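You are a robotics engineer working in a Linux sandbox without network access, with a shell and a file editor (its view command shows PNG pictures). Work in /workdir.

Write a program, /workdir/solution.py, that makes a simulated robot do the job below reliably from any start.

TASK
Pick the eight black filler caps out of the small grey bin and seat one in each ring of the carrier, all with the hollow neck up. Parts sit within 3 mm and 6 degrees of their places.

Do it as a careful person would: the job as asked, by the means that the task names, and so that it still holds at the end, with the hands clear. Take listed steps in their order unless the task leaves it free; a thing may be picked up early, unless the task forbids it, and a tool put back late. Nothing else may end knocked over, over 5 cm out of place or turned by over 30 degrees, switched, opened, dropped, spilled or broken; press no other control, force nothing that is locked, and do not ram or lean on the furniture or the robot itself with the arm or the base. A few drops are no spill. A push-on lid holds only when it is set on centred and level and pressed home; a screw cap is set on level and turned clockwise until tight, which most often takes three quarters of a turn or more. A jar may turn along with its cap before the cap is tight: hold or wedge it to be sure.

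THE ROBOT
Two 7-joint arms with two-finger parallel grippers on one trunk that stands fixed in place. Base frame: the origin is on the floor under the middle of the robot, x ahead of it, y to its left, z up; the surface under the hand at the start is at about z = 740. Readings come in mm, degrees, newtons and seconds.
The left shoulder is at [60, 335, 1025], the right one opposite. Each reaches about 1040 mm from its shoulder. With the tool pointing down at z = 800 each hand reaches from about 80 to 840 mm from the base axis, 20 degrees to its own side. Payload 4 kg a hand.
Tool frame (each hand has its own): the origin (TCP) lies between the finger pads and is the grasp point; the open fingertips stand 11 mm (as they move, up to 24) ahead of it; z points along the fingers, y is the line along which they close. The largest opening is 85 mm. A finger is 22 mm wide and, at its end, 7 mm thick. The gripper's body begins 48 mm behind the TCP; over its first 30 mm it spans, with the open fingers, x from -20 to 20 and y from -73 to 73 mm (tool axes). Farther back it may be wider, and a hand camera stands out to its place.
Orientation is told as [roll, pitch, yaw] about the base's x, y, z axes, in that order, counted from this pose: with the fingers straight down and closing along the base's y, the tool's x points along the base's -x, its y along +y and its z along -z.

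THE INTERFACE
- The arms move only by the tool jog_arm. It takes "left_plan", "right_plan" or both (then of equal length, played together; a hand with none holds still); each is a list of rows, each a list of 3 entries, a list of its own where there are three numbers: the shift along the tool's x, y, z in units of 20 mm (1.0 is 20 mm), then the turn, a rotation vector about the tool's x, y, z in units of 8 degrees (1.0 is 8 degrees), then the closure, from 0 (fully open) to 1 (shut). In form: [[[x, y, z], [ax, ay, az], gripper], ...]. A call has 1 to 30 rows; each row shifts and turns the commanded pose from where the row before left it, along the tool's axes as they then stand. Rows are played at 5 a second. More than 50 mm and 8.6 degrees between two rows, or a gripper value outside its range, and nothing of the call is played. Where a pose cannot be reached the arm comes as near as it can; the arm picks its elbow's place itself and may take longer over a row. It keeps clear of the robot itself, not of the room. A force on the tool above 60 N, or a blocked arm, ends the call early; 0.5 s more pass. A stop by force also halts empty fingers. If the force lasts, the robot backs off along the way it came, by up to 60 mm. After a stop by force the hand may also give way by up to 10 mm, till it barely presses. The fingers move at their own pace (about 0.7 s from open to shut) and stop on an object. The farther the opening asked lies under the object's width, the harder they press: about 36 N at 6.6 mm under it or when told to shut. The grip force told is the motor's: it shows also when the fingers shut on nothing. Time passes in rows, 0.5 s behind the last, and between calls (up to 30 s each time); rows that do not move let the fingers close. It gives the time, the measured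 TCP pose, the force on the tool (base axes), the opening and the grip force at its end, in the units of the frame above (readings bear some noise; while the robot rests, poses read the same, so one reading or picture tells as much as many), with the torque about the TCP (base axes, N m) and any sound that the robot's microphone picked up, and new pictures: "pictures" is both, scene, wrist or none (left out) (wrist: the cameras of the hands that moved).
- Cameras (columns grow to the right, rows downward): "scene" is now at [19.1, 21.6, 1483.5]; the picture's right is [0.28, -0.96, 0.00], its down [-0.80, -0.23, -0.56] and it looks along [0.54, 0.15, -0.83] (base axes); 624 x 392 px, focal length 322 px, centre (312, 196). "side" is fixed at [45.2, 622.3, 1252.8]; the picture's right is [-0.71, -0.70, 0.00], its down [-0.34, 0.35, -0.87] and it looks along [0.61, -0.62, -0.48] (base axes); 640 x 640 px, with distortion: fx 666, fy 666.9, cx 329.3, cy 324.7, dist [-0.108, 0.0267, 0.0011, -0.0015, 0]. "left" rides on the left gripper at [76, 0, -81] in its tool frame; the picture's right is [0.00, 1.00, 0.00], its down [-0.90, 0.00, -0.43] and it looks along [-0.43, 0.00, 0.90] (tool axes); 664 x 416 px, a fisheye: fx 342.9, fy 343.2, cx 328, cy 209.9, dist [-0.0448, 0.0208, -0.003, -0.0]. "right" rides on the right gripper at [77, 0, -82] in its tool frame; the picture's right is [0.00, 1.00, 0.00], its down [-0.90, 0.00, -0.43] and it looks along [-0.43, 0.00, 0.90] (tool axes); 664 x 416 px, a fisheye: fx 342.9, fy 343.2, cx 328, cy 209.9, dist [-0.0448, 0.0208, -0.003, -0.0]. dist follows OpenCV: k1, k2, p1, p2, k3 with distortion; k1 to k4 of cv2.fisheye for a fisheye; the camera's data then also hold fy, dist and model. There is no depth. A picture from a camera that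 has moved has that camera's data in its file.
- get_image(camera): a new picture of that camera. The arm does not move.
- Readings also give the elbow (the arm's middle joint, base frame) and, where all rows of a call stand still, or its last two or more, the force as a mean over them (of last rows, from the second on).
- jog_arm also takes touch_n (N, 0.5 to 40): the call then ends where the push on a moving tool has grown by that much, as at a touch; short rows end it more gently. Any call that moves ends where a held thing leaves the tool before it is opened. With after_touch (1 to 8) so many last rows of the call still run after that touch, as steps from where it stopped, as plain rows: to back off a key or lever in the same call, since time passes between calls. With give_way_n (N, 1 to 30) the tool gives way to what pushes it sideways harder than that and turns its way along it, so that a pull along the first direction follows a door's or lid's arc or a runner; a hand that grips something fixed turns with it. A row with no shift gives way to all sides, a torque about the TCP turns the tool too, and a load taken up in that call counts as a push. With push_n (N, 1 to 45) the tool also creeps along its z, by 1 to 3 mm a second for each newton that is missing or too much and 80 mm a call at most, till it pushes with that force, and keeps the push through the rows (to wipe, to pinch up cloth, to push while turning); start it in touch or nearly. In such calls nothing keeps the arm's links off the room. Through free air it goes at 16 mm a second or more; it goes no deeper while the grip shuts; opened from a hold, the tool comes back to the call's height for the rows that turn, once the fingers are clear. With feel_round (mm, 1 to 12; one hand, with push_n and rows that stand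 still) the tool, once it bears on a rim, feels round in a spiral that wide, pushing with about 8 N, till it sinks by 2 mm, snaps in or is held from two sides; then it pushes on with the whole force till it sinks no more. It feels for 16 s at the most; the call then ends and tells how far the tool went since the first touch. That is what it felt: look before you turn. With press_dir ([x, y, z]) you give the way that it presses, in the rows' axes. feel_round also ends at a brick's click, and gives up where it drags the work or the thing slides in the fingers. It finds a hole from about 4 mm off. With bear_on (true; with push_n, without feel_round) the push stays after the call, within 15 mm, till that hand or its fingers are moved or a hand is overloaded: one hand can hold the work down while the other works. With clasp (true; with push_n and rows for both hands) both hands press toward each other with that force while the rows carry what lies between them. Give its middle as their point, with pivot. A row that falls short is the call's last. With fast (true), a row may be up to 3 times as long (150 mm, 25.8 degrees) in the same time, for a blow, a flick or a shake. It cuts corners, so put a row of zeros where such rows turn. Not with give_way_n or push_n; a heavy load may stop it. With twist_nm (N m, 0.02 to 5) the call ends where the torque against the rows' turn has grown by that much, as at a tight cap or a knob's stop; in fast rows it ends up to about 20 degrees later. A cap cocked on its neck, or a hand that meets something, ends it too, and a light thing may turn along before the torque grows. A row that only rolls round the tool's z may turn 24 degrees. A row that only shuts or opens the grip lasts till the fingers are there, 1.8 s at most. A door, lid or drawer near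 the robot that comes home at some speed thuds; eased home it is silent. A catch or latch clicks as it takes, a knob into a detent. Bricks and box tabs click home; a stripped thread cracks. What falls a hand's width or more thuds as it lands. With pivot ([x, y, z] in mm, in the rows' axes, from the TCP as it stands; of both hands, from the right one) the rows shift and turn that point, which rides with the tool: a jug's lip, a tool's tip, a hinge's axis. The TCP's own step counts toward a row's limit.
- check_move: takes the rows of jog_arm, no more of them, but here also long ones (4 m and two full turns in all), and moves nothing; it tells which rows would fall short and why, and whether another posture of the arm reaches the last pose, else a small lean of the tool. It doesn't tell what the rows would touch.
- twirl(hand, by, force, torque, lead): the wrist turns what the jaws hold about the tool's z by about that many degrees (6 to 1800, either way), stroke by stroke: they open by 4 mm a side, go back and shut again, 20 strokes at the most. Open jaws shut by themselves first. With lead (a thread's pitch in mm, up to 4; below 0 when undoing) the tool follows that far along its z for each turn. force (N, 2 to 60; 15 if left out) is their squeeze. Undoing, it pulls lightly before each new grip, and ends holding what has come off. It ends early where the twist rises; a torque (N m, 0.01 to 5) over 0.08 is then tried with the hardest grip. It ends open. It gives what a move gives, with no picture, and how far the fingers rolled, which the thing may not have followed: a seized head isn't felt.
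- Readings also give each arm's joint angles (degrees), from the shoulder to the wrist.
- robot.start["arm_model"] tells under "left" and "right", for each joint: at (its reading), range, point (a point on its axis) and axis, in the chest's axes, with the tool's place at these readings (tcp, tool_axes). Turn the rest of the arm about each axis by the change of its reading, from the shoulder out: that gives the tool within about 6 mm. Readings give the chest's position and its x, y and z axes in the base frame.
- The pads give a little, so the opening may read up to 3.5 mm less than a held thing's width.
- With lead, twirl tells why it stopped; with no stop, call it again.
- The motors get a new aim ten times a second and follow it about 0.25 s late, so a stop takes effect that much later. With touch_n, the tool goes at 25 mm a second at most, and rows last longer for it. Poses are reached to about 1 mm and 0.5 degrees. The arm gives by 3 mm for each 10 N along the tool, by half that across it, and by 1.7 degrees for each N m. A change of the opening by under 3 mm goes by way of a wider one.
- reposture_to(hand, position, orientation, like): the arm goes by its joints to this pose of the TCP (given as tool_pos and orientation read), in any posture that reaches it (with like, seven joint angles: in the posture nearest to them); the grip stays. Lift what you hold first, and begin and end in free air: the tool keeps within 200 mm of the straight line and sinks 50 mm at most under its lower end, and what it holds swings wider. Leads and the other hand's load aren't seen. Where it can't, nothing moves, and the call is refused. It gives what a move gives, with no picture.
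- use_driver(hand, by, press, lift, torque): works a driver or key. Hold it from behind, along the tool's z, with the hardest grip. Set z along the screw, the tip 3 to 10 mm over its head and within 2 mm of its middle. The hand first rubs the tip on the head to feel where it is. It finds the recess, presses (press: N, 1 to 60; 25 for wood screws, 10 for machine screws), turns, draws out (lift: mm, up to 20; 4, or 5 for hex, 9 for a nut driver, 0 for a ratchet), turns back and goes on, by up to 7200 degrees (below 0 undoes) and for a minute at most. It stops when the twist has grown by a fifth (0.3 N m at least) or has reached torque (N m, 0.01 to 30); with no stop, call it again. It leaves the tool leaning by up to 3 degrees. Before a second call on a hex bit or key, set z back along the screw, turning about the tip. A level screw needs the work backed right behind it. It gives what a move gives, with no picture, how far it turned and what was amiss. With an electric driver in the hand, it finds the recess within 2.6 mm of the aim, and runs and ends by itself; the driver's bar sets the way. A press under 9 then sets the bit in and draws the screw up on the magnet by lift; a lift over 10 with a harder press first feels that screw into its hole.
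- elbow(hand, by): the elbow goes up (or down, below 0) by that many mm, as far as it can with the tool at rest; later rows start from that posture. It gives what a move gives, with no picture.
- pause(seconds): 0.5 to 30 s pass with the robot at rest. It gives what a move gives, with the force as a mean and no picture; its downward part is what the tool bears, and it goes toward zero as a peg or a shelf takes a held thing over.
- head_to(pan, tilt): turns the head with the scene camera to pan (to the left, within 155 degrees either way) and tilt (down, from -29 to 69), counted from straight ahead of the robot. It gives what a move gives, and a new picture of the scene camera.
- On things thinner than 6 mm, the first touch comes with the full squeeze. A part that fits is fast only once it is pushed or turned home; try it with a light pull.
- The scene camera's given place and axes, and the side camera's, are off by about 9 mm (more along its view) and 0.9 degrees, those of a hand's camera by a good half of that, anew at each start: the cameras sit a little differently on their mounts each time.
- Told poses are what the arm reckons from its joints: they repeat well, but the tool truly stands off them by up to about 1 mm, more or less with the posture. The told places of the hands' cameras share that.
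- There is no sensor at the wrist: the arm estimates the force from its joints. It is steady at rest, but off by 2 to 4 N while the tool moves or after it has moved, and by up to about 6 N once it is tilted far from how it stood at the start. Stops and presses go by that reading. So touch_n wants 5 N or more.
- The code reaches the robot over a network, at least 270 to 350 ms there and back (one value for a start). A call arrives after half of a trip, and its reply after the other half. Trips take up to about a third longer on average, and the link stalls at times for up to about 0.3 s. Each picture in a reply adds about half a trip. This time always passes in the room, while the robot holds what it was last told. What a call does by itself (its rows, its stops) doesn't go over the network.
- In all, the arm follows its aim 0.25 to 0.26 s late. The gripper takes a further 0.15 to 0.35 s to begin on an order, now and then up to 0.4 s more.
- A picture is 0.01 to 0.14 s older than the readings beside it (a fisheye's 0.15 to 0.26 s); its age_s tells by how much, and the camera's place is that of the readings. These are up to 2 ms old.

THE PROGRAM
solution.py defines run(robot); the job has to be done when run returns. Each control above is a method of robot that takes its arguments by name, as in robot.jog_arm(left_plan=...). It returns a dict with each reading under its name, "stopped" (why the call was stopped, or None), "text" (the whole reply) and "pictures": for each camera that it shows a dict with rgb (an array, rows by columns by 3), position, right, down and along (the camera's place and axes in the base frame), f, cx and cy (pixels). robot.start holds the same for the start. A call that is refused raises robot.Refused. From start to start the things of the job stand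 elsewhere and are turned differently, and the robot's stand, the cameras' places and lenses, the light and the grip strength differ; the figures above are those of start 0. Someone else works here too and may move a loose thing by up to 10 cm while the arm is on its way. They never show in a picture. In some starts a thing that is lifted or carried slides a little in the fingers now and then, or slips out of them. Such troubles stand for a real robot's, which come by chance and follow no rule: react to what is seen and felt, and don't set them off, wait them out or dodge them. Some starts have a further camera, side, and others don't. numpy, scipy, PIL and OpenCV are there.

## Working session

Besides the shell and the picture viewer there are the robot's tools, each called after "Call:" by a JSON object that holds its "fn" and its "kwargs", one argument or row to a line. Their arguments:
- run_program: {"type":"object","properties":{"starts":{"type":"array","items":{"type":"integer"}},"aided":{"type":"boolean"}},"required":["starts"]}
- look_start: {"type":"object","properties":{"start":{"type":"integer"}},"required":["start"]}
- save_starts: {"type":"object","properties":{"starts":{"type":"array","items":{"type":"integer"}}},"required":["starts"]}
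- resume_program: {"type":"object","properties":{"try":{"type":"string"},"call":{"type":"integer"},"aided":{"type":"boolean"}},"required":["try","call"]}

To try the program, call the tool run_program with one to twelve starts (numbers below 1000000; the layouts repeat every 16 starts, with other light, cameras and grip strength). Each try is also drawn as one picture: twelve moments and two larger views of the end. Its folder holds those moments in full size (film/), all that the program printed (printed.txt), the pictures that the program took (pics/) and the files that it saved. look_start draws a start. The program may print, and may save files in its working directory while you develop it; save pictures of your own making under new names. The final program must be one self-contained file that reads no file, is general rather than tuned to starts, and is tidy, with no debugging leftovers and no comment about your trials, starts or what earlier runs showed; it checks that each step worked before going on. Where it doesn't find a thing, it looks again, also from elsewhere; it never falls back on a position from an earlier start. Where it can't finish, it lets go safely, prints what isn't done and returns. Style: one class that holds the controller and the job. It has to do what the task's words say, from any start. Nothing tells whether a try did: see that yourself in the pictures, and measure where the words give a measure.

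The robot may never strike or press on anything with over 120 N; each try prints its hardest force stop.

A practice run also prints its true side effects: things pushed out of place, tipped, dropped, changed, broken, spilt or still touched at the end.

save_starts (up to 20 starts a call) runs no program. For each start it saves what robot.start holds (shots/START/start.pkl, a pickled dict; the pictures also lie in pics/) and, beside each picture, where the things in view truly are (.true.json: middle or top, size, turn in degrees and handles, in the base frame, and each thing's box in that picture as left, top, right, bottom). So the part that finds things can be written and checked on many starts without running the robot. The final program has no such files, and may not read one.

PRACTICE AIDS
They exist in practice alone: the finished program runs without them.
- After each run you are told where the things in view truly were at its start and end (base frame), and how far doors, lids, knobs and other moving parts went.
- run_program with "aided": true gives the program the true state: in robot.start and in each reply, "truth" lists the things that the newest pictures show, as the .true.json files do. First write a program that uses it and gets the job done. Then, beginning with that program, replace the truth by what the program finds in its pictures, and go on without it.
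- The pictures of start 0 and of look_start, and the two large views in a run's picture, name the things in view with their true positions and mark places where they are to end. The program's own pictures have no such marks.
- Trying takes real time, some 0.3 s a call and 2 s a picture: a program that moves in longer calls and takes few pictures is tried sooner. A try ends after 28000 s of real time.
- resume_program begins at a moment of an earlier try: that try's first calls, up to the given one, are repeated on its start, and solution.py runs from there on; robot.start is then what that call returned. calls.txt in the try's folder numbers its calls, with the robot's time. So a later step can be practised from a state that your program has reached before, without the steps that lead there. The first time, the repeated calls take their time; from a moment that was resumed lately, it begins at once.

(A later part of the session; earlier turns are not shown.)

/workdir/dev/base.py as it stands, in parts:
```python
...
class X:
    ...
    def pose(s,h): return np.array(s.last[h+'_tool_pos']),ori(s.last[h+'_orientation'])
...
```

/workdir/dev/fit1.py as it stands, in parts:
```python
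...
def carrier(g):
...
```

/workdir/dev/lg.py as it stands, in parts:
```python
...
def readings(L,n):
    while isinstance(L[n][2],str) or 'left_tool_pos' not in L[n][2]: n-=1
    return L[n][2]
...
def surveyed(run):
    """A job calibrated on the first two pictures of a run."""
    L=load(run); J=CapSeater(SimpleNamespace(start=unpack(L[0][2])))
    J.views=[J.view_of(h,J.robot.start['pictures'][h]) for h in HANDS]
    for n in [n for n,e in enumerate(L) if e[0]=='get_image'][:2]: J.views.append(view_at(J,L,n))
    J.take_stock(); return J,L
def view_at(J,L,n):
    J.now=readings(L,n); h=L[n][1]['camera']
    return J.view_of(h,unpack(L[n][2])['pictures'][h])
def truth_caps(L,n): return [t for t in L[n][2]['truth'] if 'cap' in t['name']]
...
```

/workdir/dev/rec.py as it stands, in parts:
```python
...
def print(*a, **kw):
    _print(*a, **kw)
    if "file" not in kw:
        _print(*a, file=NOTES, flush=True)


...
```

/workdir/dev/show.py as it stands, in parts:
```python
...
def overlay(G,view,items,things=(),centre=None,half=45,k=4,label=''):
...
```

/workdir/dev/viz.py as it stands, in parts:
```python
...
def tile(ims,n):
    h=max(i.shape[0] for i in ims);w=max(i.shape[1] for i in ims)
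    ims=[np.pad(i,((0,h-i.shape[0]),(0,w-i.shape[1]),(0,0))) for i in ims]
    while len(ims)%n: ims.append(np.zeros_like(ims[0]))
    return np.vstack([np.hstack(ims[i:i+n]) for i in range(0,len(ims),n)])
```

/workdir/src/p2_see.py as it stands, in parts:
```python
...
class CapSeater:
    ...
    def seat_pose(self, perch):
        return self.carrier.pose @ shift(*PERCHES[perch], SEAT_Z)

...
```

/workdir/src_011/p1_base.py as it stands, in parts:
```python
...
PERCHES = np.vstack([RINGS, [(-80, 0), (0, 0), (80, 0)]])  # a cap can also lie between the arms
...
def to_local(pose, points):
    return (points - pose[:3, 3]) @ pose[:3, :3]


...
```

Call:
{"fn": "run_program", "kwargs": {
  "starts": [120,116,123,144,136,154,149,43],
  "aided": true
}}

```text
start 120: the program ran to its end; ended at 895 s after 411 calls; force stops 0; side effects: none; picture: runs/014_start120/film.png
truly, at the start (base frame, mm): ring carrier middle [578.0, 264.0, 772.0], turned -17.0 degrees; black filler cap middle [588.0, -72.0, 762.0], turned -70.0 degrees; black filler cap middle [570.0, -165.0, 762.0], turned -164.0 degrees; black filler cap middle [584.0, -250.0, 762.0], turned 160.0 degrees; black filler cap middle [671.0, -109.0, 762.0], turned 70.0 degrees; black filler cap middle [679.0, -207.0, 762.0], turned -140.0 degrees; black filler cap middle [760.0, -71.0, 762.0], turned -20.0 degrees; black filler cap middle [756.0, -158.0, 762.0], turned 115.0 degrees; black filler cap middle [758.0, -248.0, 762.0], turned 50.0 degrees; small parts bin middle [672.0, -160.0, 770.0], turned -90.0 degrees
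truly, at the end (base frame, mm): ring carrier middle [578.0, 264.0, 772.0], turned -17.0 degrees; black filler cap middle [559.0, 337.0, 803.0], turned -23.0 degrees; black filler cap middle [675.0, 168.0, 803.0], turned 103.0 degrees; black filler cap middle [636.0, 314.0, 803.0], turned -33.0 degrees; black filler cap middle [713.0, 290.0, 803.0], turned -136.0 degrees; black filler cap middle [482.0, 360.0, 803.0], turned -3.0 degrees; black filler cap middle [523.0, 215.0, 803.0], turned 35.0 degrees; black filler cap middle [445.0, 238.0, 803.0], turned 120.0 degrees; black filler cap middle [598.0, 191.0, 803.0], turned -123.0 degrees; small parts bin middle [672.0, -160.0, 770.0], turned -90.0 degrees; leaflet middle [937.0, 50.0, 873.0], turned -90.0 degrees
Looking again: a cap slipped out of the left hand.
Looking again: a cap slipped out of the left hand.
Looking again: a cap slipped out of the right hand.
Done: all caps are seen to sit in their rings.
end: t 894.1 calls 411 cpu 94 filled 8

start 116: the program ran to its end; ended at 1377 s after 553 calls; force stops 0; side effects: none; picture: runs/014_start116/film.png
truly, at the start (base frame, mm): ring carrier middle [585.0, 224.0, 772.0], turned 163.0 degrees; black filler cap middle [588.0, -22.0, 762.0], turned -70.0 degrees; black filler cap middle [565.0, -309.0, 757.0], turned 102.0 degrees; black filler cap middle [584.0, -200.0, 762.0], turned 160.0 degrees; black filler cap middle [671.0, -59.0, 762.0], turned 70.0 degrees; black filler cap middle [679.0, -157.0, 762.0], turned -140.0 degrees; black filler cap middle [760.0, -21.0, 762.0], turned -20.0 degrees; black filler cap middle [756.0, -108.0, 762.0], turned 115.0 degrees; black filler cap middle [780.0, -299.0, 757.0],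 turned -89.0 degrees; small parts bin middle [672.0, -110.0, 770.0], turned -90.0 degrees
truly, at the end (base frame, mm): ring carrier middle [585.0, 224.0, 772.0], turned 163.0 degrees; black filler cap middle [641.0, 273.0, 803.0], turned -55.0 degrees; black filler cap middle [681.0, 128.0, 803.0], turned -138.0 degrees; black filler cap middle [719.0, 249.0, 803.0], turned -45.0 degrees; black filler cap middle [566.0, 297.0, 803.0], turned -159.0 degrees; black filler cap middle [489.0, 321.0, 803.0], turned 14.0 degrees; black filler cap middle [451.0, 198.0, 803.0], turned 35.0 degrees; black filler cap middle [527.0, 175.0, 803.0], turned 165.0 degrees; black filler cap middle [604.0, 151.0, 803.0], turned 127.0 degrees; small parts bin middle [672.0, -110.0, 770.0], turned -90.0 degrees; leaflet middle [944.0, 197.0, 873.0], turned -88.0 degrees
Looking again: a cap slipped out of the left hand.
Looking again: a cap slipped out of the left hand.
Looking again: there is no way to take what lies askew on the carrier.
Looking again: a cap slipped out of the left hand.
Done: all caps are seen to sit in their rings.
end: t 1376.5 calls 553 cpu 204 filled 8

start 123: the program ran to its end; ended at 860 s after 391 calls; force stops 0; side effects: none; picture: runs/014_start123/film.png
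truly, at the start (base frame, mm): ring carrier middle [563.0, 235.0, 772.0], turned 64.0 degrees; black filler cap middle [538.0, -72.0, 762.0], turned -70.0 degrees; black filler cap middle [543.0, -164.0, 762.0], turned 25.0 degrees; black filler cap middle [534.0, -250.0, 762.0], turned 160.0 degrees; black filler cap middle [621.0, -110.0, 762.0], turned 70.0 degrees; black filler cap middle [628.0, -208.0, 762.0], turned -140.0 degrees; black filler cap middle [710.0, -71.0, 762.0], turned -20.0 degrees; black filler cap middle [706.0, -158.0, 762.0], turned 115.0 degrees; black filler cap middle [878.0, -227.0, 757.0], turned -69.0 degrees; small parts bin middle [622.0, -160.0, 770.0], turned -90.0 degrees
truly, at the end (base frame, mm): ring carrier middle [435.0, -126.0, 772.0], turned 49.0 degrees; black filler cap middle [435.0, -307.0, 763.0], turned -12.0 degrees; black filler cap middle [467.0, 6.0, 803.0], turned 95.0 degrees; black filler cap middle [457.0, -197.0, 803.0], turned -145.0 degrees; black filler cap middle [404.0, -258.0, 803.0], turned 45.0 degrees; black filler cap middle [563.0, -78.0, 803.0], turned 57.0 degrees; black filler cap middle [414.0, -53.0, 803.0], turned -114.0 degrees; black filler cap middle [510.0, -138.0, 803.0], turned -27.0 degrees; black filler cap middle [878.0, -227.0, 757.0], turned -69.0 degrees; small parts bin middle [686.0, -286.0, 770.0], turned -59.0 degrees
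Looking again: a cap slipped out of the right hand.
Looking again: a cap slipped out of the left hand.
Looking again: the right hand stopped on its way.
Looking again: a cap slipped out of the right hand.
Looking again: a cap slipped out of the right hand.
Looking again: no loose cap is found within reach.
Looking again: no loose cap is found within reach.
Looking again: no loose cap is found within reach.
Looking again: no loose cap is found within reach.
Looking again: no loose cap is found within reach.
Looking again: no loose cap is found within reach.
Looking again: no loose cap is found within reach.
Looking again: no loose cap is found within reach.
Not done: 2 rings are not seen to hold a cap.
end: t 860.0 calls 391 cpu 127 filled 6

start 144: the program ran to its end; ended at 916 s after 417 calls; force stops 0; side effects: none; picture: runs/014_start144/film.png
truly, at the start (base frame, mm): ring carrier middle [588.0, 221.0, 772.0], turned 22.0 degrees; black filler cap middle [588.0, -22.0, 762.0], turned -70.0 degrees; black filler cap middle [593.0, -114.0, 762.0], turned 25.0 degrees; black filler cap middle [584.0, -200.0, 762.0], turned 160.0 degrees; black filler cap middle [671.0, -59.0, 762.0], turned 70.0 degrees; black filler cap middle [679.0, -157.0, 762.0], turned -140.0 degrees; black filler cap middle [791.0, -27.0, 762.0], turned 174.0 degrees; black filler cap middle [756.0, -108.0, 762.0], turned 115.0 degrees; black filler cap middle [758.0, -198.0, 762.0], turned 50.0 degrees; small parts bin middle [672.0, -110.0, 770.0], turned -90.0 degrees
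truly, at the end (base frame, mm): ring carrier middle [592.0, 226.0, 772.0], turned 24.0 degrees; black filler cap middle [728.0, 213.0, 808.0], turned -30.0 degrees; black filler cap middle [603.0, 300.0, 803.0], turned 145.0 degrees; black filler cap middle [654.0, 183.0, 803.0], turned -84.0 degrees; black filler cap middle [507.0, 119.0, 803.0], turned 75.0 degrees; black filler cap middle [677.0, 333.0, 803.0], turned -157.0 degrees; black filler cap middle [457.0, 236.0, 803.0], turned 174.0 degrees; black filler cap middle [580.0, 152.0, 803.0], turned 108.0 degrees; black filler cap middle [529.0, 268.0, 803.0], turned -97.0 degrees; small parts bin middle [672.0, -110.0, 770.0], turned -90.0 degrees; leaflet middle [942.0, 95.0, 873.0], turned -90.0 degrees
Looking again: a cap slipped out of the right hand.
Looking again: a cap slipped out of the left hand.
Looking again: there is no way to take what lies askew on the carrier.
Looking again: a cap slipped out of the left hand.
Done: all caps are seen to sit in their rings.
end: t 914.9 calls 417 cpu 107 filled 8

start 136: the program ran to its end; ended at 2654 s after 847 calls; force stops 0; side effects: none; picture: runs/014_start136/film.png
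truly, at the start (base frame, mm): ring carrier middle [578.0, 264.0, 772.0], turned -17.0 degrees; black filler cap middle [588.0, -72.0, 762.0], turned -70.0 degrees; black filler cap middle [570.0, -165.0, 762.0], turned -164.0 degrees; black filler cap middle [584.0, -250.0, 762.0], turned 160.0 degrees; black filler cap middle [671.0, -109.0, 762.0], turned 70.0 degrees; black filler cap middle [679.0, -207.0, 762.0], turned -140.0 degrees; black filler cap middle [760.0, -71.0, 762.0], turned -20.0 degrees; black filler cap middle [756.0, -158.0, 762.0], turned 115.0 degrees; black filler cap middle [758.0, -248.0, 762.0], turned 50.0 degrees; small parts bin middle [672.0, -160.0, 770.0], turned -90.0 degrees
truly, at the end (base frame, mm): ring carrier middle [578.0, 264.0, 772.0], turned -17.0 degrees; black filler cap middle [636.0, 315.0, 803.0], turned -19.0 degrees; black filler cap middle [675.0, 168.0, 803.0], turned -165.0 degrees; black filler cap middle [445.0, 238.0, 803.0], turned 65.0 degrees; black filler cap middle [713.0, 290.0, 803.0], turned 87.0 degrees; black filler cap middle [558.0, 337.0, 803.0], turned -40.0 degrees; black filler cap middle [521.0, 215.0, 803.0], turned -32.0 degrees; black filler cap middle [481.0, 360.0, 803.0], turned -62.0 degrees; black filler cap middle [598.0, 191.0, 803.0], turned -48.0 degrees
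Looking again: a cap slipped out of the right hand.
Looking again: a cap slipped out of the left hand.
Looking again: a cap slipped out of the left hand.
Looking again: no loose cap is found within reach.
Looking again: a cap slipped out of the left hand.
Looking again: no loose cap is found within reach.
Looking again: no loose cap is found within reach.
Looking again: no loose cap is found within reach.
Looking again: no loose cap is found within reach.
Looking again: no loose cap is found within reach.
Looking again: no loose cap is found within reach.
Looking again: no loose cap is found within reach.
Looking again: no loose cap is found within reach.
Not done: 1 rings are not seen to hold a cap.
end: t 2654.2 calls 847 cpu 846 filled 7

start 154: the program ran to its end; ended at 1490 s after 547 calls; force stops 0; side effects: none; picture: runs/014_start154/film.png
truly, at the start (base frame, mm): ring carrier middle [551.0, 261.0, 772.0], turned -28.0 degrees; black filler cap middle [538.0, -22.0, 762.0], turned -70.0 degrees; black filler cap middle [407.0, -36.0, 757.0], turned 163.0 degrees; black filler cap middle [534.0, -199.0, 762.0], turned 160.0 degrees; black filler cap middle [621.0, -59.0, 762.0], turned 70.0 degrees; black filler cap middle [629.0, -157.0, 762.0], turned -140.0 degrees; black filler cap middle [710.0, -21.0, 762.0], turned -20.0 degrees; black filler cap middle [706.0, -108.0, 762.0], turned 115.0 degrees; black filler cap middle [619.0, -295.0, 757.0], turned 94.0 degrees; small parts bin middle [622.0, -110.0, 770.0], turned -90.0 degrees
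truly, at the end (base frame, mm): ring carrier middle [424.0, 136.0, 806.0], turned -49.0 degrees; black filler cap middle [543.0, 96.0, 863.0], turned -48.0 degrees; black filler cap middle [438.0, 6.0, 862.0], turned 83.0 degrees; black filler cap middle [441.0, 213.0, 828.0], turned -79.0 degrees; black filler cap middle [320.0, 39.0, 763.0], turned -112.0 degrees; black filler cap middle [390.0, 272.0, 810.0], turned -156.0 degrees; black filler cap middle [710.0, -23.0, 762.0], turned -19.0 degrees; black filler cap middle [492.0, 154.0, 846.0], turned 83.0 degrees; black filler cap middle [345.0, 130.0, 828.0], turned -80.0 degrees; small parts bin middle [623.0, -113.0, 770.0], turned -89.0 degrees
Looking again: a cap slipped out of the left hand.
Looking again: a cap slipped out of the right hand.
Looking again: a cap slipped out of the left hand.
Looking again: the left hand stopped on its way.
Looking from where the left hand is: a cap slipped out of the left hand.
Looking again: the carrier and the bin are not found.
Looking again: the carrier and the bin are not found.
Looking again: the carrier and the bin are not found.
Looking again: the carrier and the bin are not found.
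Looking again: the carrier and the bin are not found.
Looking again: the carrier and the bin are not found.
Looking again: the carrier and the bin are not found.
Looking again: the carrier and the bin are not found.
Looking again: the carrier and the bin are not found.
Not done: 3 rings are not seen to hold a cap.
end: t 1489.3 calls 547 cpu 181 filled 5

start 149: the program ran to its end; ended at 906 s after 339 calls; force stops 0; side effects: none; picture: runs/014_start149/film.png
truly, at the start (base frame, mm): ring carrier middle [604.0, 271.0, 772.0], turned 83.0 degrees; black filler cap middle [538.0, -72.0, 762.0], turned -70.0 degrees; black filler cap middle [394.0, -197.0, 757.0], turned 0.0 degrees; black filler cap middle [534.0, -250.0, 762.0], turned 160.0 degrees; black filler cap middle [621.0, -109.0, 762.0], turned 70.0 degrees; black filler cap middle [629.0, -207.0, 762.0], turned -140.0 degrees; black filler cap middle [854.0, -268.0, 757.0], turned -94.0 degrees; black filler cap middle [706.0, -158.0, 762.0], turned 115.0 degrees; black filler cap middle [598.0, -357.0, 757.0], turned -46.0 degrees; small parts bin middle [622.0, -160.0, 770.0], turned -90.0 degrees; leaflet middle [897.0, 61.0, 873.0], turned -90.0 degrees
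truly, at the end (base frame, mm): ring carrier middle [604.0, 271.0, 772.0], turned 83.0 degrees; black filler cap middle [538.0, -72.0, 762.0], turned -70.0 degrees; black filler cap middle [394.0, -197.0, 757.0], turned 0.0 degrees; black filler cap middle [660.0, 145.0, 798.0], turned -61.0 degrees; black filler cap middle [682.0, 382.0, 803.0], turned 84.0 degrees; black filler cap middle [629.0, -207.0, 762.0], turned -140.0 degrees; black filler cap middle [854.0, -268.0, 757.0], turned -94.0 degrees; black filler cap middle [366.0, -64.0, 763.0], turned -163.0 degrees; black filler cap middle [598.0, -357.0, 757.0], turned -46.0 degrees; small parts bin middle [622.0, -160.0, 770.0], turned -90.0 degrees
Looking again: a cap slipped out of the left hand.
Looking again: there is no way to take what lies askew on the carrier.
Looking again: a cap slipped out of the right hand.
Looking again: a cap slipped out of the right hand.
Looking again: a cap slipped out of the right hand.
Looking again: there is no way to take what lies askew on the carrier.
Looking again: there is no way to take what lies askew on the carrier.
Looking again: there is no way to take what lies askew on the carrier.
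Looking again: there is no way to take what lies askew on the carrier.
Looking again: there is no way to take what lies askew on the carrier.
Looking again: there is no way to take what lies askew on the carrier.
Looking again: there is no way to take what lies askew on the carrier.
Looking again: there is no way to take what lies askew on the carrier.
Not done: 7 rings are not seen to hold a cap.
end: t 906.2 calls 339 cpu 151 filled 1

start 43: the program ran to its end; ended at 995 s after 429 calls; force stops 0; side effects: none; picture: runs/014_start43/film.png
truly, at the start (base frame, mm): ring carrier middle [563.0, 235.0, 772.0], turned 64.0 degrees; black filler cap middle [538.0, -72.0, 762.0], turned -70.0 degrees; black filler cap middle [543.0, -164.0, 762.0], turned 25.0 degrees; black filler cap middle [534.0, -250.0, 762.0], turned 160.0 degrees; black filler cap middle [621.0, -109.0, 762.0], turned 70.0 degrees; black filler cap middle [629.0, -207.0, 762.0], turned -140.0 degrees; black filler cap middle [710.0, -71.0, 762.0], turned -20.0 degrees; black filler cap middle [706.0, -158.0, 762.0], turned 115.0 degrees; black filler cap middle [878.0, -227.0, 757.0], turned -69.0 degrees; small parts bin middle [622.0, -160.0, 770.0], turned -90.0 degrees
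truly, at the end (base frame, mm): ring carrier middle [560.0, 234.0, 772.0], turned 63.0 degrees; black filler cap middle [449.0, 155.0, 803.0], turned 40.0 degrees; black filler cap middle [557.0, 371.0, 803.0], turned 55.0 degrees; black filler cap middle [635.0, 241.0, 803.0], turned 131.0 degrees; black filler cap middle [564.0, 99.0, 803.0], turned 48.0 degrees; black filler cap middle [671.0, 313.0, 803.0], turned -134.0 degrees; black filler cap middle [521.0, 299.0, 803.0], turned 107.0 degrees; black filler cap middle [599.0, 170.0, 803.0], turned -27.0 degrees; black filler cap middle [485.0, 228.0, 803.0], turned 141.0 degrees; small parts bin middle [622.0, -160.0, 770.0], turned -90.0 degrees; leaflet middle [897.0, 53.0, 873.0], turned -91.0 degrees
Looking again: a cap slipped out of the right hand.
Looking again: a cap slipped out of the right hand.
Looking again: a cap slipped out of the right hand.
Looking again: the left hand did not get hold of the cap.
Looking again: no loose cap is found within reach.
Done: all caps are seen to sit in their rings.
end: t 994.0 calls 429 cpu 113 filled 8
```

```bash
cd /workdir && for s in 123 154 144; do echo "== $s"; grep -E "Looking|DROP|INSPECT|on_ring|put_down|heard|STOP|stopp|Not done|Done|survey" -A0 runs/014_start$s/notes.txt | cut -c1-190 | head -34; done
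```

```text
== 123
[23s #6] survey: filled [] doubtful [] table 739.5 carrier [563.4 234.8 739.8] bin [ 622.2 -160.8  739.1] caps [(621, -110, 761, 18), (629, -208, 761, 18), (533, -250, 761, 18), (878, -227, 
--
[105s #42] DROP at [605.5 192.8 883.1] 38.2
Looking again: a cap slipped out of the right hand.
[123s #50] survey: filled [0] doubtful [1, 6] table 739.9 carrier [562.9 235.3 739.9] bin [ 622.  -160.6  739.9] caps [(533, -250, 761, 18), (878, -227, 756, 179), (706, -159, 761, 18), (538
[123s #50] INSPECT 1
--
[156s #63]   on_ring err [1.3 2.  1. ] tilt 141/141
--
   #68 jog_arm stopped in row 3 (left hand): the held thing left the tool; the commanded pose is now the 
Looking again: a cap slipped out of the left hand.
[191s #74] survey: filled [0] doubtful [1, 4, 5, 6] table 739.7 carrier [562.8 236.6 739.7] bin [ 622.2 -161.   739.7] caps [(533, -250, 761, 18), (878, -227, 756, 179), (706, -159, 761, 18)
[191s #74] INSPECT 1
--
[223s #87]   on_ring err [-0.   0.7 -0.2] tilt 140/139
--
[252s #94] put_down right
   #95 jog_arm stops so far: 1 | stopped in row 2 (right hand): the arm was blocked; the commanded pose i
--
Looking again: the right hand stopped on its way.
--
[291s #111] survey: filled [] doubtful [] table 745.0 carrier [ 440.4 -132.7  745. ] bin [ 686.4 -287.6  745. ] caps [(878, -227, 756, 179), (538, -71, 761, 18), (710, -71, 761, 179), (543, 
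[291s #111] put_down right
--
[344s #134] DROP at [576.8 -95.1 881.6] 38.2
Looking again: a cap slipped out of the right hand.
--
[359s #142] survey: filled [] doubtful [] table 739.6 carrier [ 435.8 -127.   739.6] bin [ 685.9 -287.5  739.6] caps [(878, -227, 756, 179), (543, -164, 761, 179), (617, -326, 767, 179), (65
--
[443s #180] DROP at [ 442.9 -261.2  883.8] 38.2
Looking again: a cap slipped out of the right hand.
--
[458s #186] survey: filled [3] doubtful [0, 1, 4, 5, 6, 7, 8, 9, 10] table 739.4 carrier [ 435.8 -126.9  739.4] bin [ 685.9 -287.1  739.4] caps [(878, -227, 756, 179), (543, -164, 761, 179),
[458s #186] INSPECT 0
== 154
[22s #6] survey: filled [] doubtful [] table 738.6 carrier [549.8 261.1 738.7] bin [ 621.4 -109.5  738.3] caps [(620, -59, 760, 18), (628, -157, 760, 18), (533, -199, 760, 18), (709, -20, 76
--
[59s #21] DROP at [689.3 244.7 870.1] 38.2
Looking again: a cap slipped out of the left hand.
[71s #28] survey: filled [] doubtful [0, 6, 7, 10] table 739.2 carrier [549.5 261.1 739.2] bin [ 621.1 -109.4  739.2] caps [(628, -157, 760, 18), (533, -199, 760, 18), (709, -20, 760, 179), 
[71s #28] INSPECT 0
--
[108s #41]   on_ring err [-0.4 -0.7  1.4] tilt 104/105
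--
[127s #46] put_down left
--
   #50 jog_arm stopped in row 30 (left hand): the force on the tool changed by as much as was asked; the 
--
[146s #54] INSPECT 10
[153s #58] INSPECT 6
[158s #62] INSPECT 7
--
[382s #170] DROP at [ 544.2 -239.5  860.9] 53.8
Looking again: a cap slipped out of the right hand.
[400s #177] survey: filled [0, 1, 2, 3] doubtful [] table 738.9 carrier [549.6 261.1 738.9] bin [ 621.3 -109.5  738.9] caps [(709, -20, 760, 179), (406, -35, 755, 179), (340, 60, 762, 113), 
--
[524s #227] DROP at [620.1 149.7 855.6] 38.2
Looking again: a cap slipped out of the left hand.
[537s #234] survey: filled [0, 1, 2, 3, 6] doubtful [4, 7, 10] table 738.9 carrier [549.3 261.4 738.9] bin [ 621.3 -109.4  738.9] caps [(709, -20, 760, 179), (338, 62, 762, 112)]
[537s #234] INSPECT 10
[552s #239] INSPECT 4
--
[580s #251]   on_ring err [-1.3  0.9 -0.9] tilt 140/140
--
[604s #256] put_down left
   #258 reposture_to stopped (left hand): the held thing left the tool; the commanded pose is now the measured 
Looking again: the left hand stopped on its way.
Looking from where the left hand is: a cap slipped out of the left hand.
Looking again: the carrier and the bin are not found.
== 144
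[23s #6] survey: filled [] doubtful [] table 739.2 carrier [588.3 221.4 739.4] bin [ 672.  -109.8  738.8] caps [(671, -59, 761, 18), (678, -157, 761, 18), (583, -200, 761, 17), (791, -26, 76
--
[102s #42] DROP at [559.9 154.7 854.4] 38.2
Looking again: a cap slipped out of the right hand.
[121s #51] survey: filled [0] doubtful [1] table 739.3 carrier [588.7 221.4 739.3] bin [ 672.5 -110.   739.3] caps [(583, -200, 761, 17), (791, -26, 761, 179), (758, -198, 761, 179), (756, -
[121s #51] INSPECT 1
--
[154s #64]   on_ring err [ 0.1  1.2 -1. ] tilt 121/120
--
[174s #69] put_down left
--
   #74 jog_arm stopped in row 27 (left hand): the force on the tool changed by as much as was asked; the 
--
[322s #138] DROP at [711.2 186.7 856. ] 38.2
Looking again: a cap slipped out of the left hand.
[338s #145] survey: filled [0, 1, 2] doubtful [3, 4, 5, 8] table 739.3 carrier [588.4 221.8 739.3] bin [ 672.2 -109.8  739.3] caps [(791, -26, 761, 179), (758, -198, 761, 179), (593, -114, 7
[338s #145] INSPECT 8
[348s #150] INSPECT 3
--
[376s #162]   on_ring err [-0.9  0.4 -0.5] tilt 137/138
--
Looking again: there is no way to take what lies askew on the carrier.
[396s #168] survey: filled [0, 1, 2] doubtful [3, 5] table 739.5 carrier [588.7 221.3 739.5] bin [ 672.4 -110.2  739.5] caps [(791, -26, 761, 179), (758, -198, 761, 179), (593, -114, 761, 17
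[396s #168] INSPECT 3
--
[424s #181]   on_ring err [-0.9  0.6  1. ] tilt 139/138
--
[446s #186] put_down left
--
   #190 jog_arm stopped in row 26 (left hand): the force on the tool changed by as much as was asked; the 
--
[465s #194] INSPECT 5
--
   #215 jog_arm stopped in row 10 (left hand): the force on the tool changed by as much as was asked; the 
```

View /workdir/runs/014_start154/film.png

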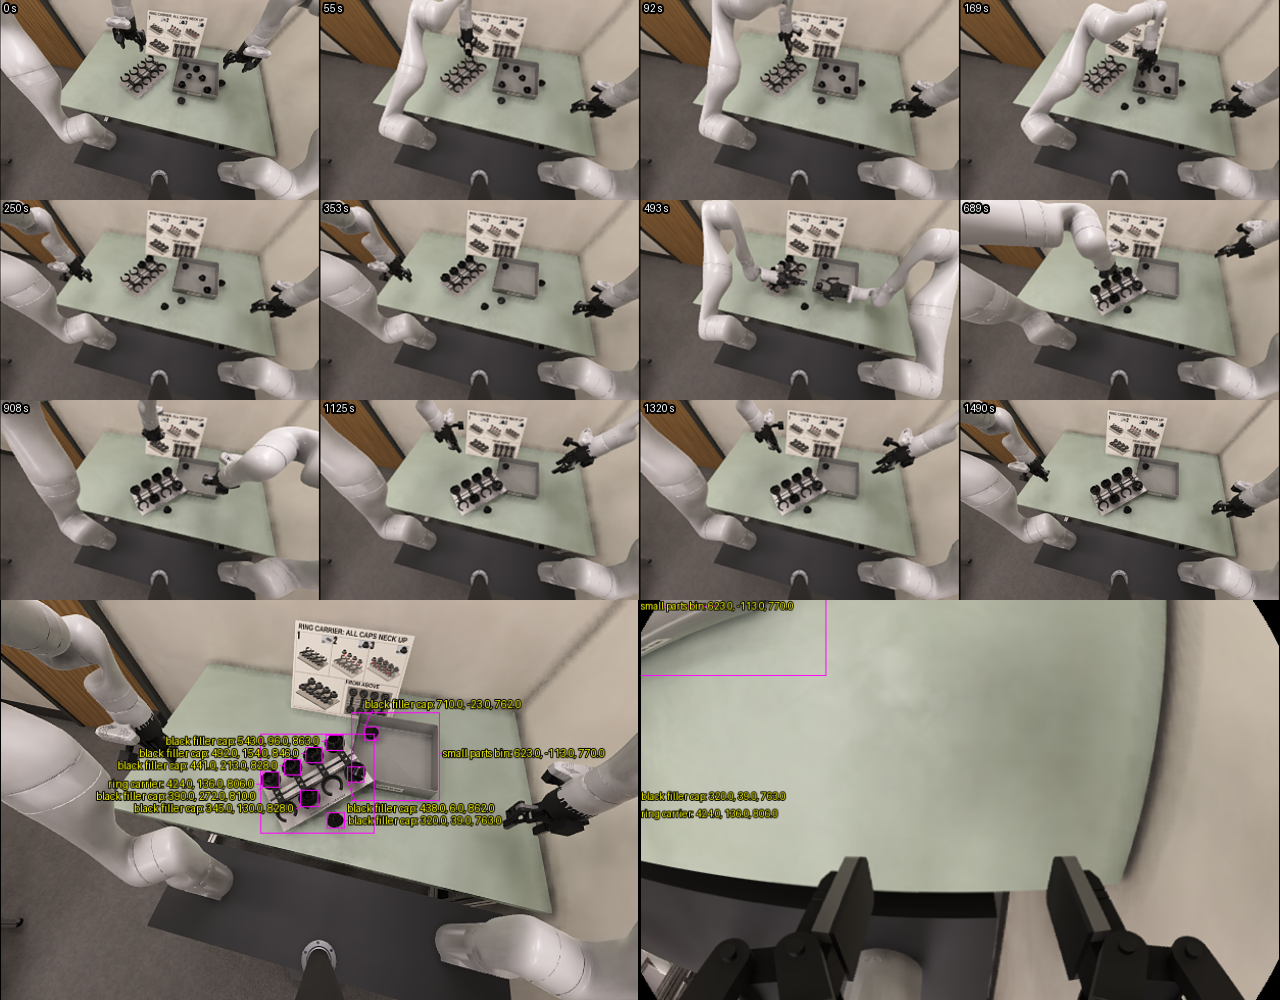

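```bash
cd /workdir && cat > dev/lifts.py <<'E'
exec(open('/workdir/dev/lg.py').read())
import re
ims=[]
for run in sys.argv[1:]:
    J,L=surveyed(run); notes=open(f'runs/{run}/notes.txt').read(); seen=set()
    for blk in notes.split('INSPECT')[1:]:
        m=re.search(r'#(\d+)\]\s+on_ring (.*)\n.*plan (.*)',blk)
        if not m: continue
        ring=int(blk.split()[0]); n=int(m[1]); ns=[k for k in range(n-12,n+1) if L[k][0]=='get_image'][-3:]
        car=[t for k in ns for t in L[k][2]['truth'] if 'carrier' in t['name']][0]
        if np.linalg.norm(car['centre'][:2]-J.carrier.pose[:2,3])>20: continue
        s=J.seat_pose(ring); t=min([t for k in ns for t in truth_caps(L,k)],key=lambda t:np.linalg.norm(t['centre']-s[:3,3]))
        if (ring,t['tilt']//3,m[3]=='none') in seen: continue
        seen.add((ring,t['tilt']//3,m[3]=='none'))
        g=re.search(r'#(\d+)\]\s+grasp (\w+) (\S+)',blk) if m[3]!='none' else None
        off=to_local(s,np.array(t['centre'],float))*(1,np.sign(PERCHES[ring,1]) or 1,1)
        print(len(ims)//3,run[9:],n,'ring',ring,'t',t['tilt'],off,'|',m[2],'|',m[3][:34],end=' ')
        if g:
            k=int(g[1]); h=g[2]; r0,r1=readings(L,k),readings(L,k+1)
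            print('w',g[3],'->',r1[h+'_gripper_width'],'F',r0[h+'_force'],r1[h+'_force'],'dz %.0f'%(r1[h+'_tool_pos'][2]-r0[h+'_tool_pos'][2]),end='')
        print()
        ims+=[show.overlay(G,view_at(J,L,k),[],centre=s[:3,3],half=60,k=1.2,label=f"{len(ims)//3}: {run[9:]} t{t['tilt']}") for k in ns]
cv2.imwrite('v/a.png',tile(ims,9))
E
python3 dev/lifts.py $(cd runs; ls -d 014*)
```

```text
0 116 41 ring 0 t 127 [-2.5  6.  -5.3] | err [ 0.1 -0.3  0.8] tilt 130/127 | left 38.2 2.0 tilt -50 cost 34.0 [ w 38.1 -> 37.7 F [2.3, 1.9, 3.3] [0.3, -0.8, -0.9] dz 56
1 116 137 ring 0 t 121 [-0.2  3.2 -1.3] | err [ 1.  -1.7 -0.6] tilt 116/121 | none 
2 116 156 ring 0 t 121 [-0.2  3.2 -1.3] | err [ 2.  -0.8  0.5] tilt 115/121 | left 38.2 2.0 tilt 50 cost 35.7 [7 w 36.4 -> 36.4 F [-2.6, 1.1, 6.3] [1.6, -0.7, 0.3] dz 52
3 120 41 ring 0 t 111 [-0.5  4.9  5. ] | err [-1.7 -0.4 -1.4] tilt 110/111 | left 38.2 5.0 tilt 40 cost 28.4 [7 w 37.4 -> 37.4 F [-0.3, 2.6, 8.6] [0.0, 0.5, 1.4] dz 48
4 120 104 ring 0 t 134 [-1.4  5.1 -5. ] | err [ 1.1 -1.1 -0.6] tilt 132/134 | left 38.2 2.0 tilt -50 cost 34.0 [ w 37.4 -> 36.7 F [-0.4, 1.8, 1.3] [0.8, -0.1, -1.5] dz 58
5 120 195 ring 3 t 118 [-3.1  2.2  6. ] | err [-1.1 -0.  -2. ] tilt 115/118 | left 38.2 2.0 tilt -50 cost 31.6 [ w 38.9 -> 36.4 F [0.1, -0.1, 1.4] [-0.8, -2.1, -1.4] dz 52
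6 123 63 ring 1 t 141 [-2.2  3.9 -5.7] | err [1.3 2.  1. ] tilt 141/141 | left 38.2 2.0 tilt 40 cost 32.8 [6 w 38.7 -> 0.0 F [0.9, -1.8, -0.1] [1.4, -0.3, 0.1] dz 64
7 123 87 ring 1 t 139 [ 0.9  3.5 -5.7] | err [-0.   0.7 -0.2] tilt 140/139 | right 38.2 2.0 tilt -30 cost 40.3  w 36.5 -> 36.5 F [1.4, -2.3, 4.6] [-2.7, 1.1, -9.3] dz 30
8 136 74 ring 3 t 133 [-1.3  6.7 -4.7] | err [ 0.6 -0.5  0.7] tilt 130/133 | left 38.2 2.0 tilt -60 cost 33.6 [ w 37.1 -> 36.8 F [-2.4, -0.1, 3.0] [-0.8, 0.5, 0.0] dz 56
9 136 184 ring 1 t 147 [10.1 -7.4 11.6] | err [0.5 0.1 0.1] tilt 150/147 | left 38.2 6.5 tilt 20 cost 2.6 [62 w 38.1 -> 38.1 F [-0.8, -1.1, 2.3] [-1.5, 1.4, 0.9] dz 44
10 144 64 ring 1 t 120 [0.4 1.3 6.7] | err [ 0.1  1.2 -1. ] tilt 121/120 | left 38.2 5.0 tilt 60 cost 22.6 [5 w 36.0 -> 36.0 F [-0.5, -1.6, 0.7] [-0.3, 0.1, -0.9] dz 52
11 144 162 ring 3 t 138 [-0.2  7.3 -5.3] | err [-0.9  0.4 -0.5] tilt 137/138 | none 
12 144 181 ring 3 t 138 [-0.2  7.3 -5.3] | err [-0.9  0.6  1. ] tilt 139/138 | left 38.2 5.0 tilt 40 cost 35.5 [7 w 39.3 -> 39.3 F [0.7, -1.2, 1.6] [0.1, -0.5, 4.3] dz 64
13 149 40 ring 3 t 127 [-2.3  6.  -3.9] | err [-0.4 -0.8 -1.4] tilt 125/127 | none 
14 149 59 ring 3 t 127 [-2.3  6.  -3.9] | err [-0.5 -0.7 -1.1] tilt 125/127 | left 38.2 2.0 tilt -50 cost 33.3 [ w 38.3 -> 38.3 F [0.9, 0.9, 3.9] [0.5, 0.2, -0.2] dz 54
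15 149 131 ring 0 t 92 [-0.2  4.5  6. ] | err [-0.7  0.8 -2.6] tilt 95/92 | left 38.2 2.0 tilt 80 cost 37.3 [6 w 37.3 -> 37.3 F [-0.4, -0.7, 2.5] [0.7, 1.3, -0.1] dz 56
16 149 205 ring 0 t 132 [ 1.   6.4 -4. ] | err [-0.3  1.9 -2.4] tilt 130/132 | none 
17 154 41 ring 0 t 105 [0.3 3.1 6.3] | err [-0.4 -0.7  1.4] tilt 104/105 | left 38.2 5.0 tilt 70 cost 23.9 [6 w 37.6 -> 37.6 F [-0.2, 1.7, 0.7] [-0.6, 1.4, -2.7] dz 55
18 154 251 ring 4 t 140 [-1.5  6.2 -4.6] | err [-1.3  0.9 -0.9] tilt 140/140 | left 38.2 2.0 tilt 40 cost 33.4 [6 w 38.9 -> 38.9 F [-0.6, 0.5, -0.4] [-2.3, 2.6, -12.7] dz 54
19 43 91 ring 1 t 110 [-2.   2.5  4.9] | err [-1.2  0.   1.7] tilt 112/110 | left 38.2 5.0 tilt 60 cost 23.9 [6 w 38.5 -> 37.1 F [0.4, -2.0, 1.2] [0.9, -0.8, -1.5] dz 53
20 43 141 ring 1 t 139 [-0.7  5.2 -6.1] | err [-0.7  0.6 -0.7] tilt 141/139 | right 38.2 2.0 tilt -30 cost 40.2  w 36.4 -> 36.4 F [0.8, -3.4, 4.2] [0.3, -0.7, -0.7] dz 52
```

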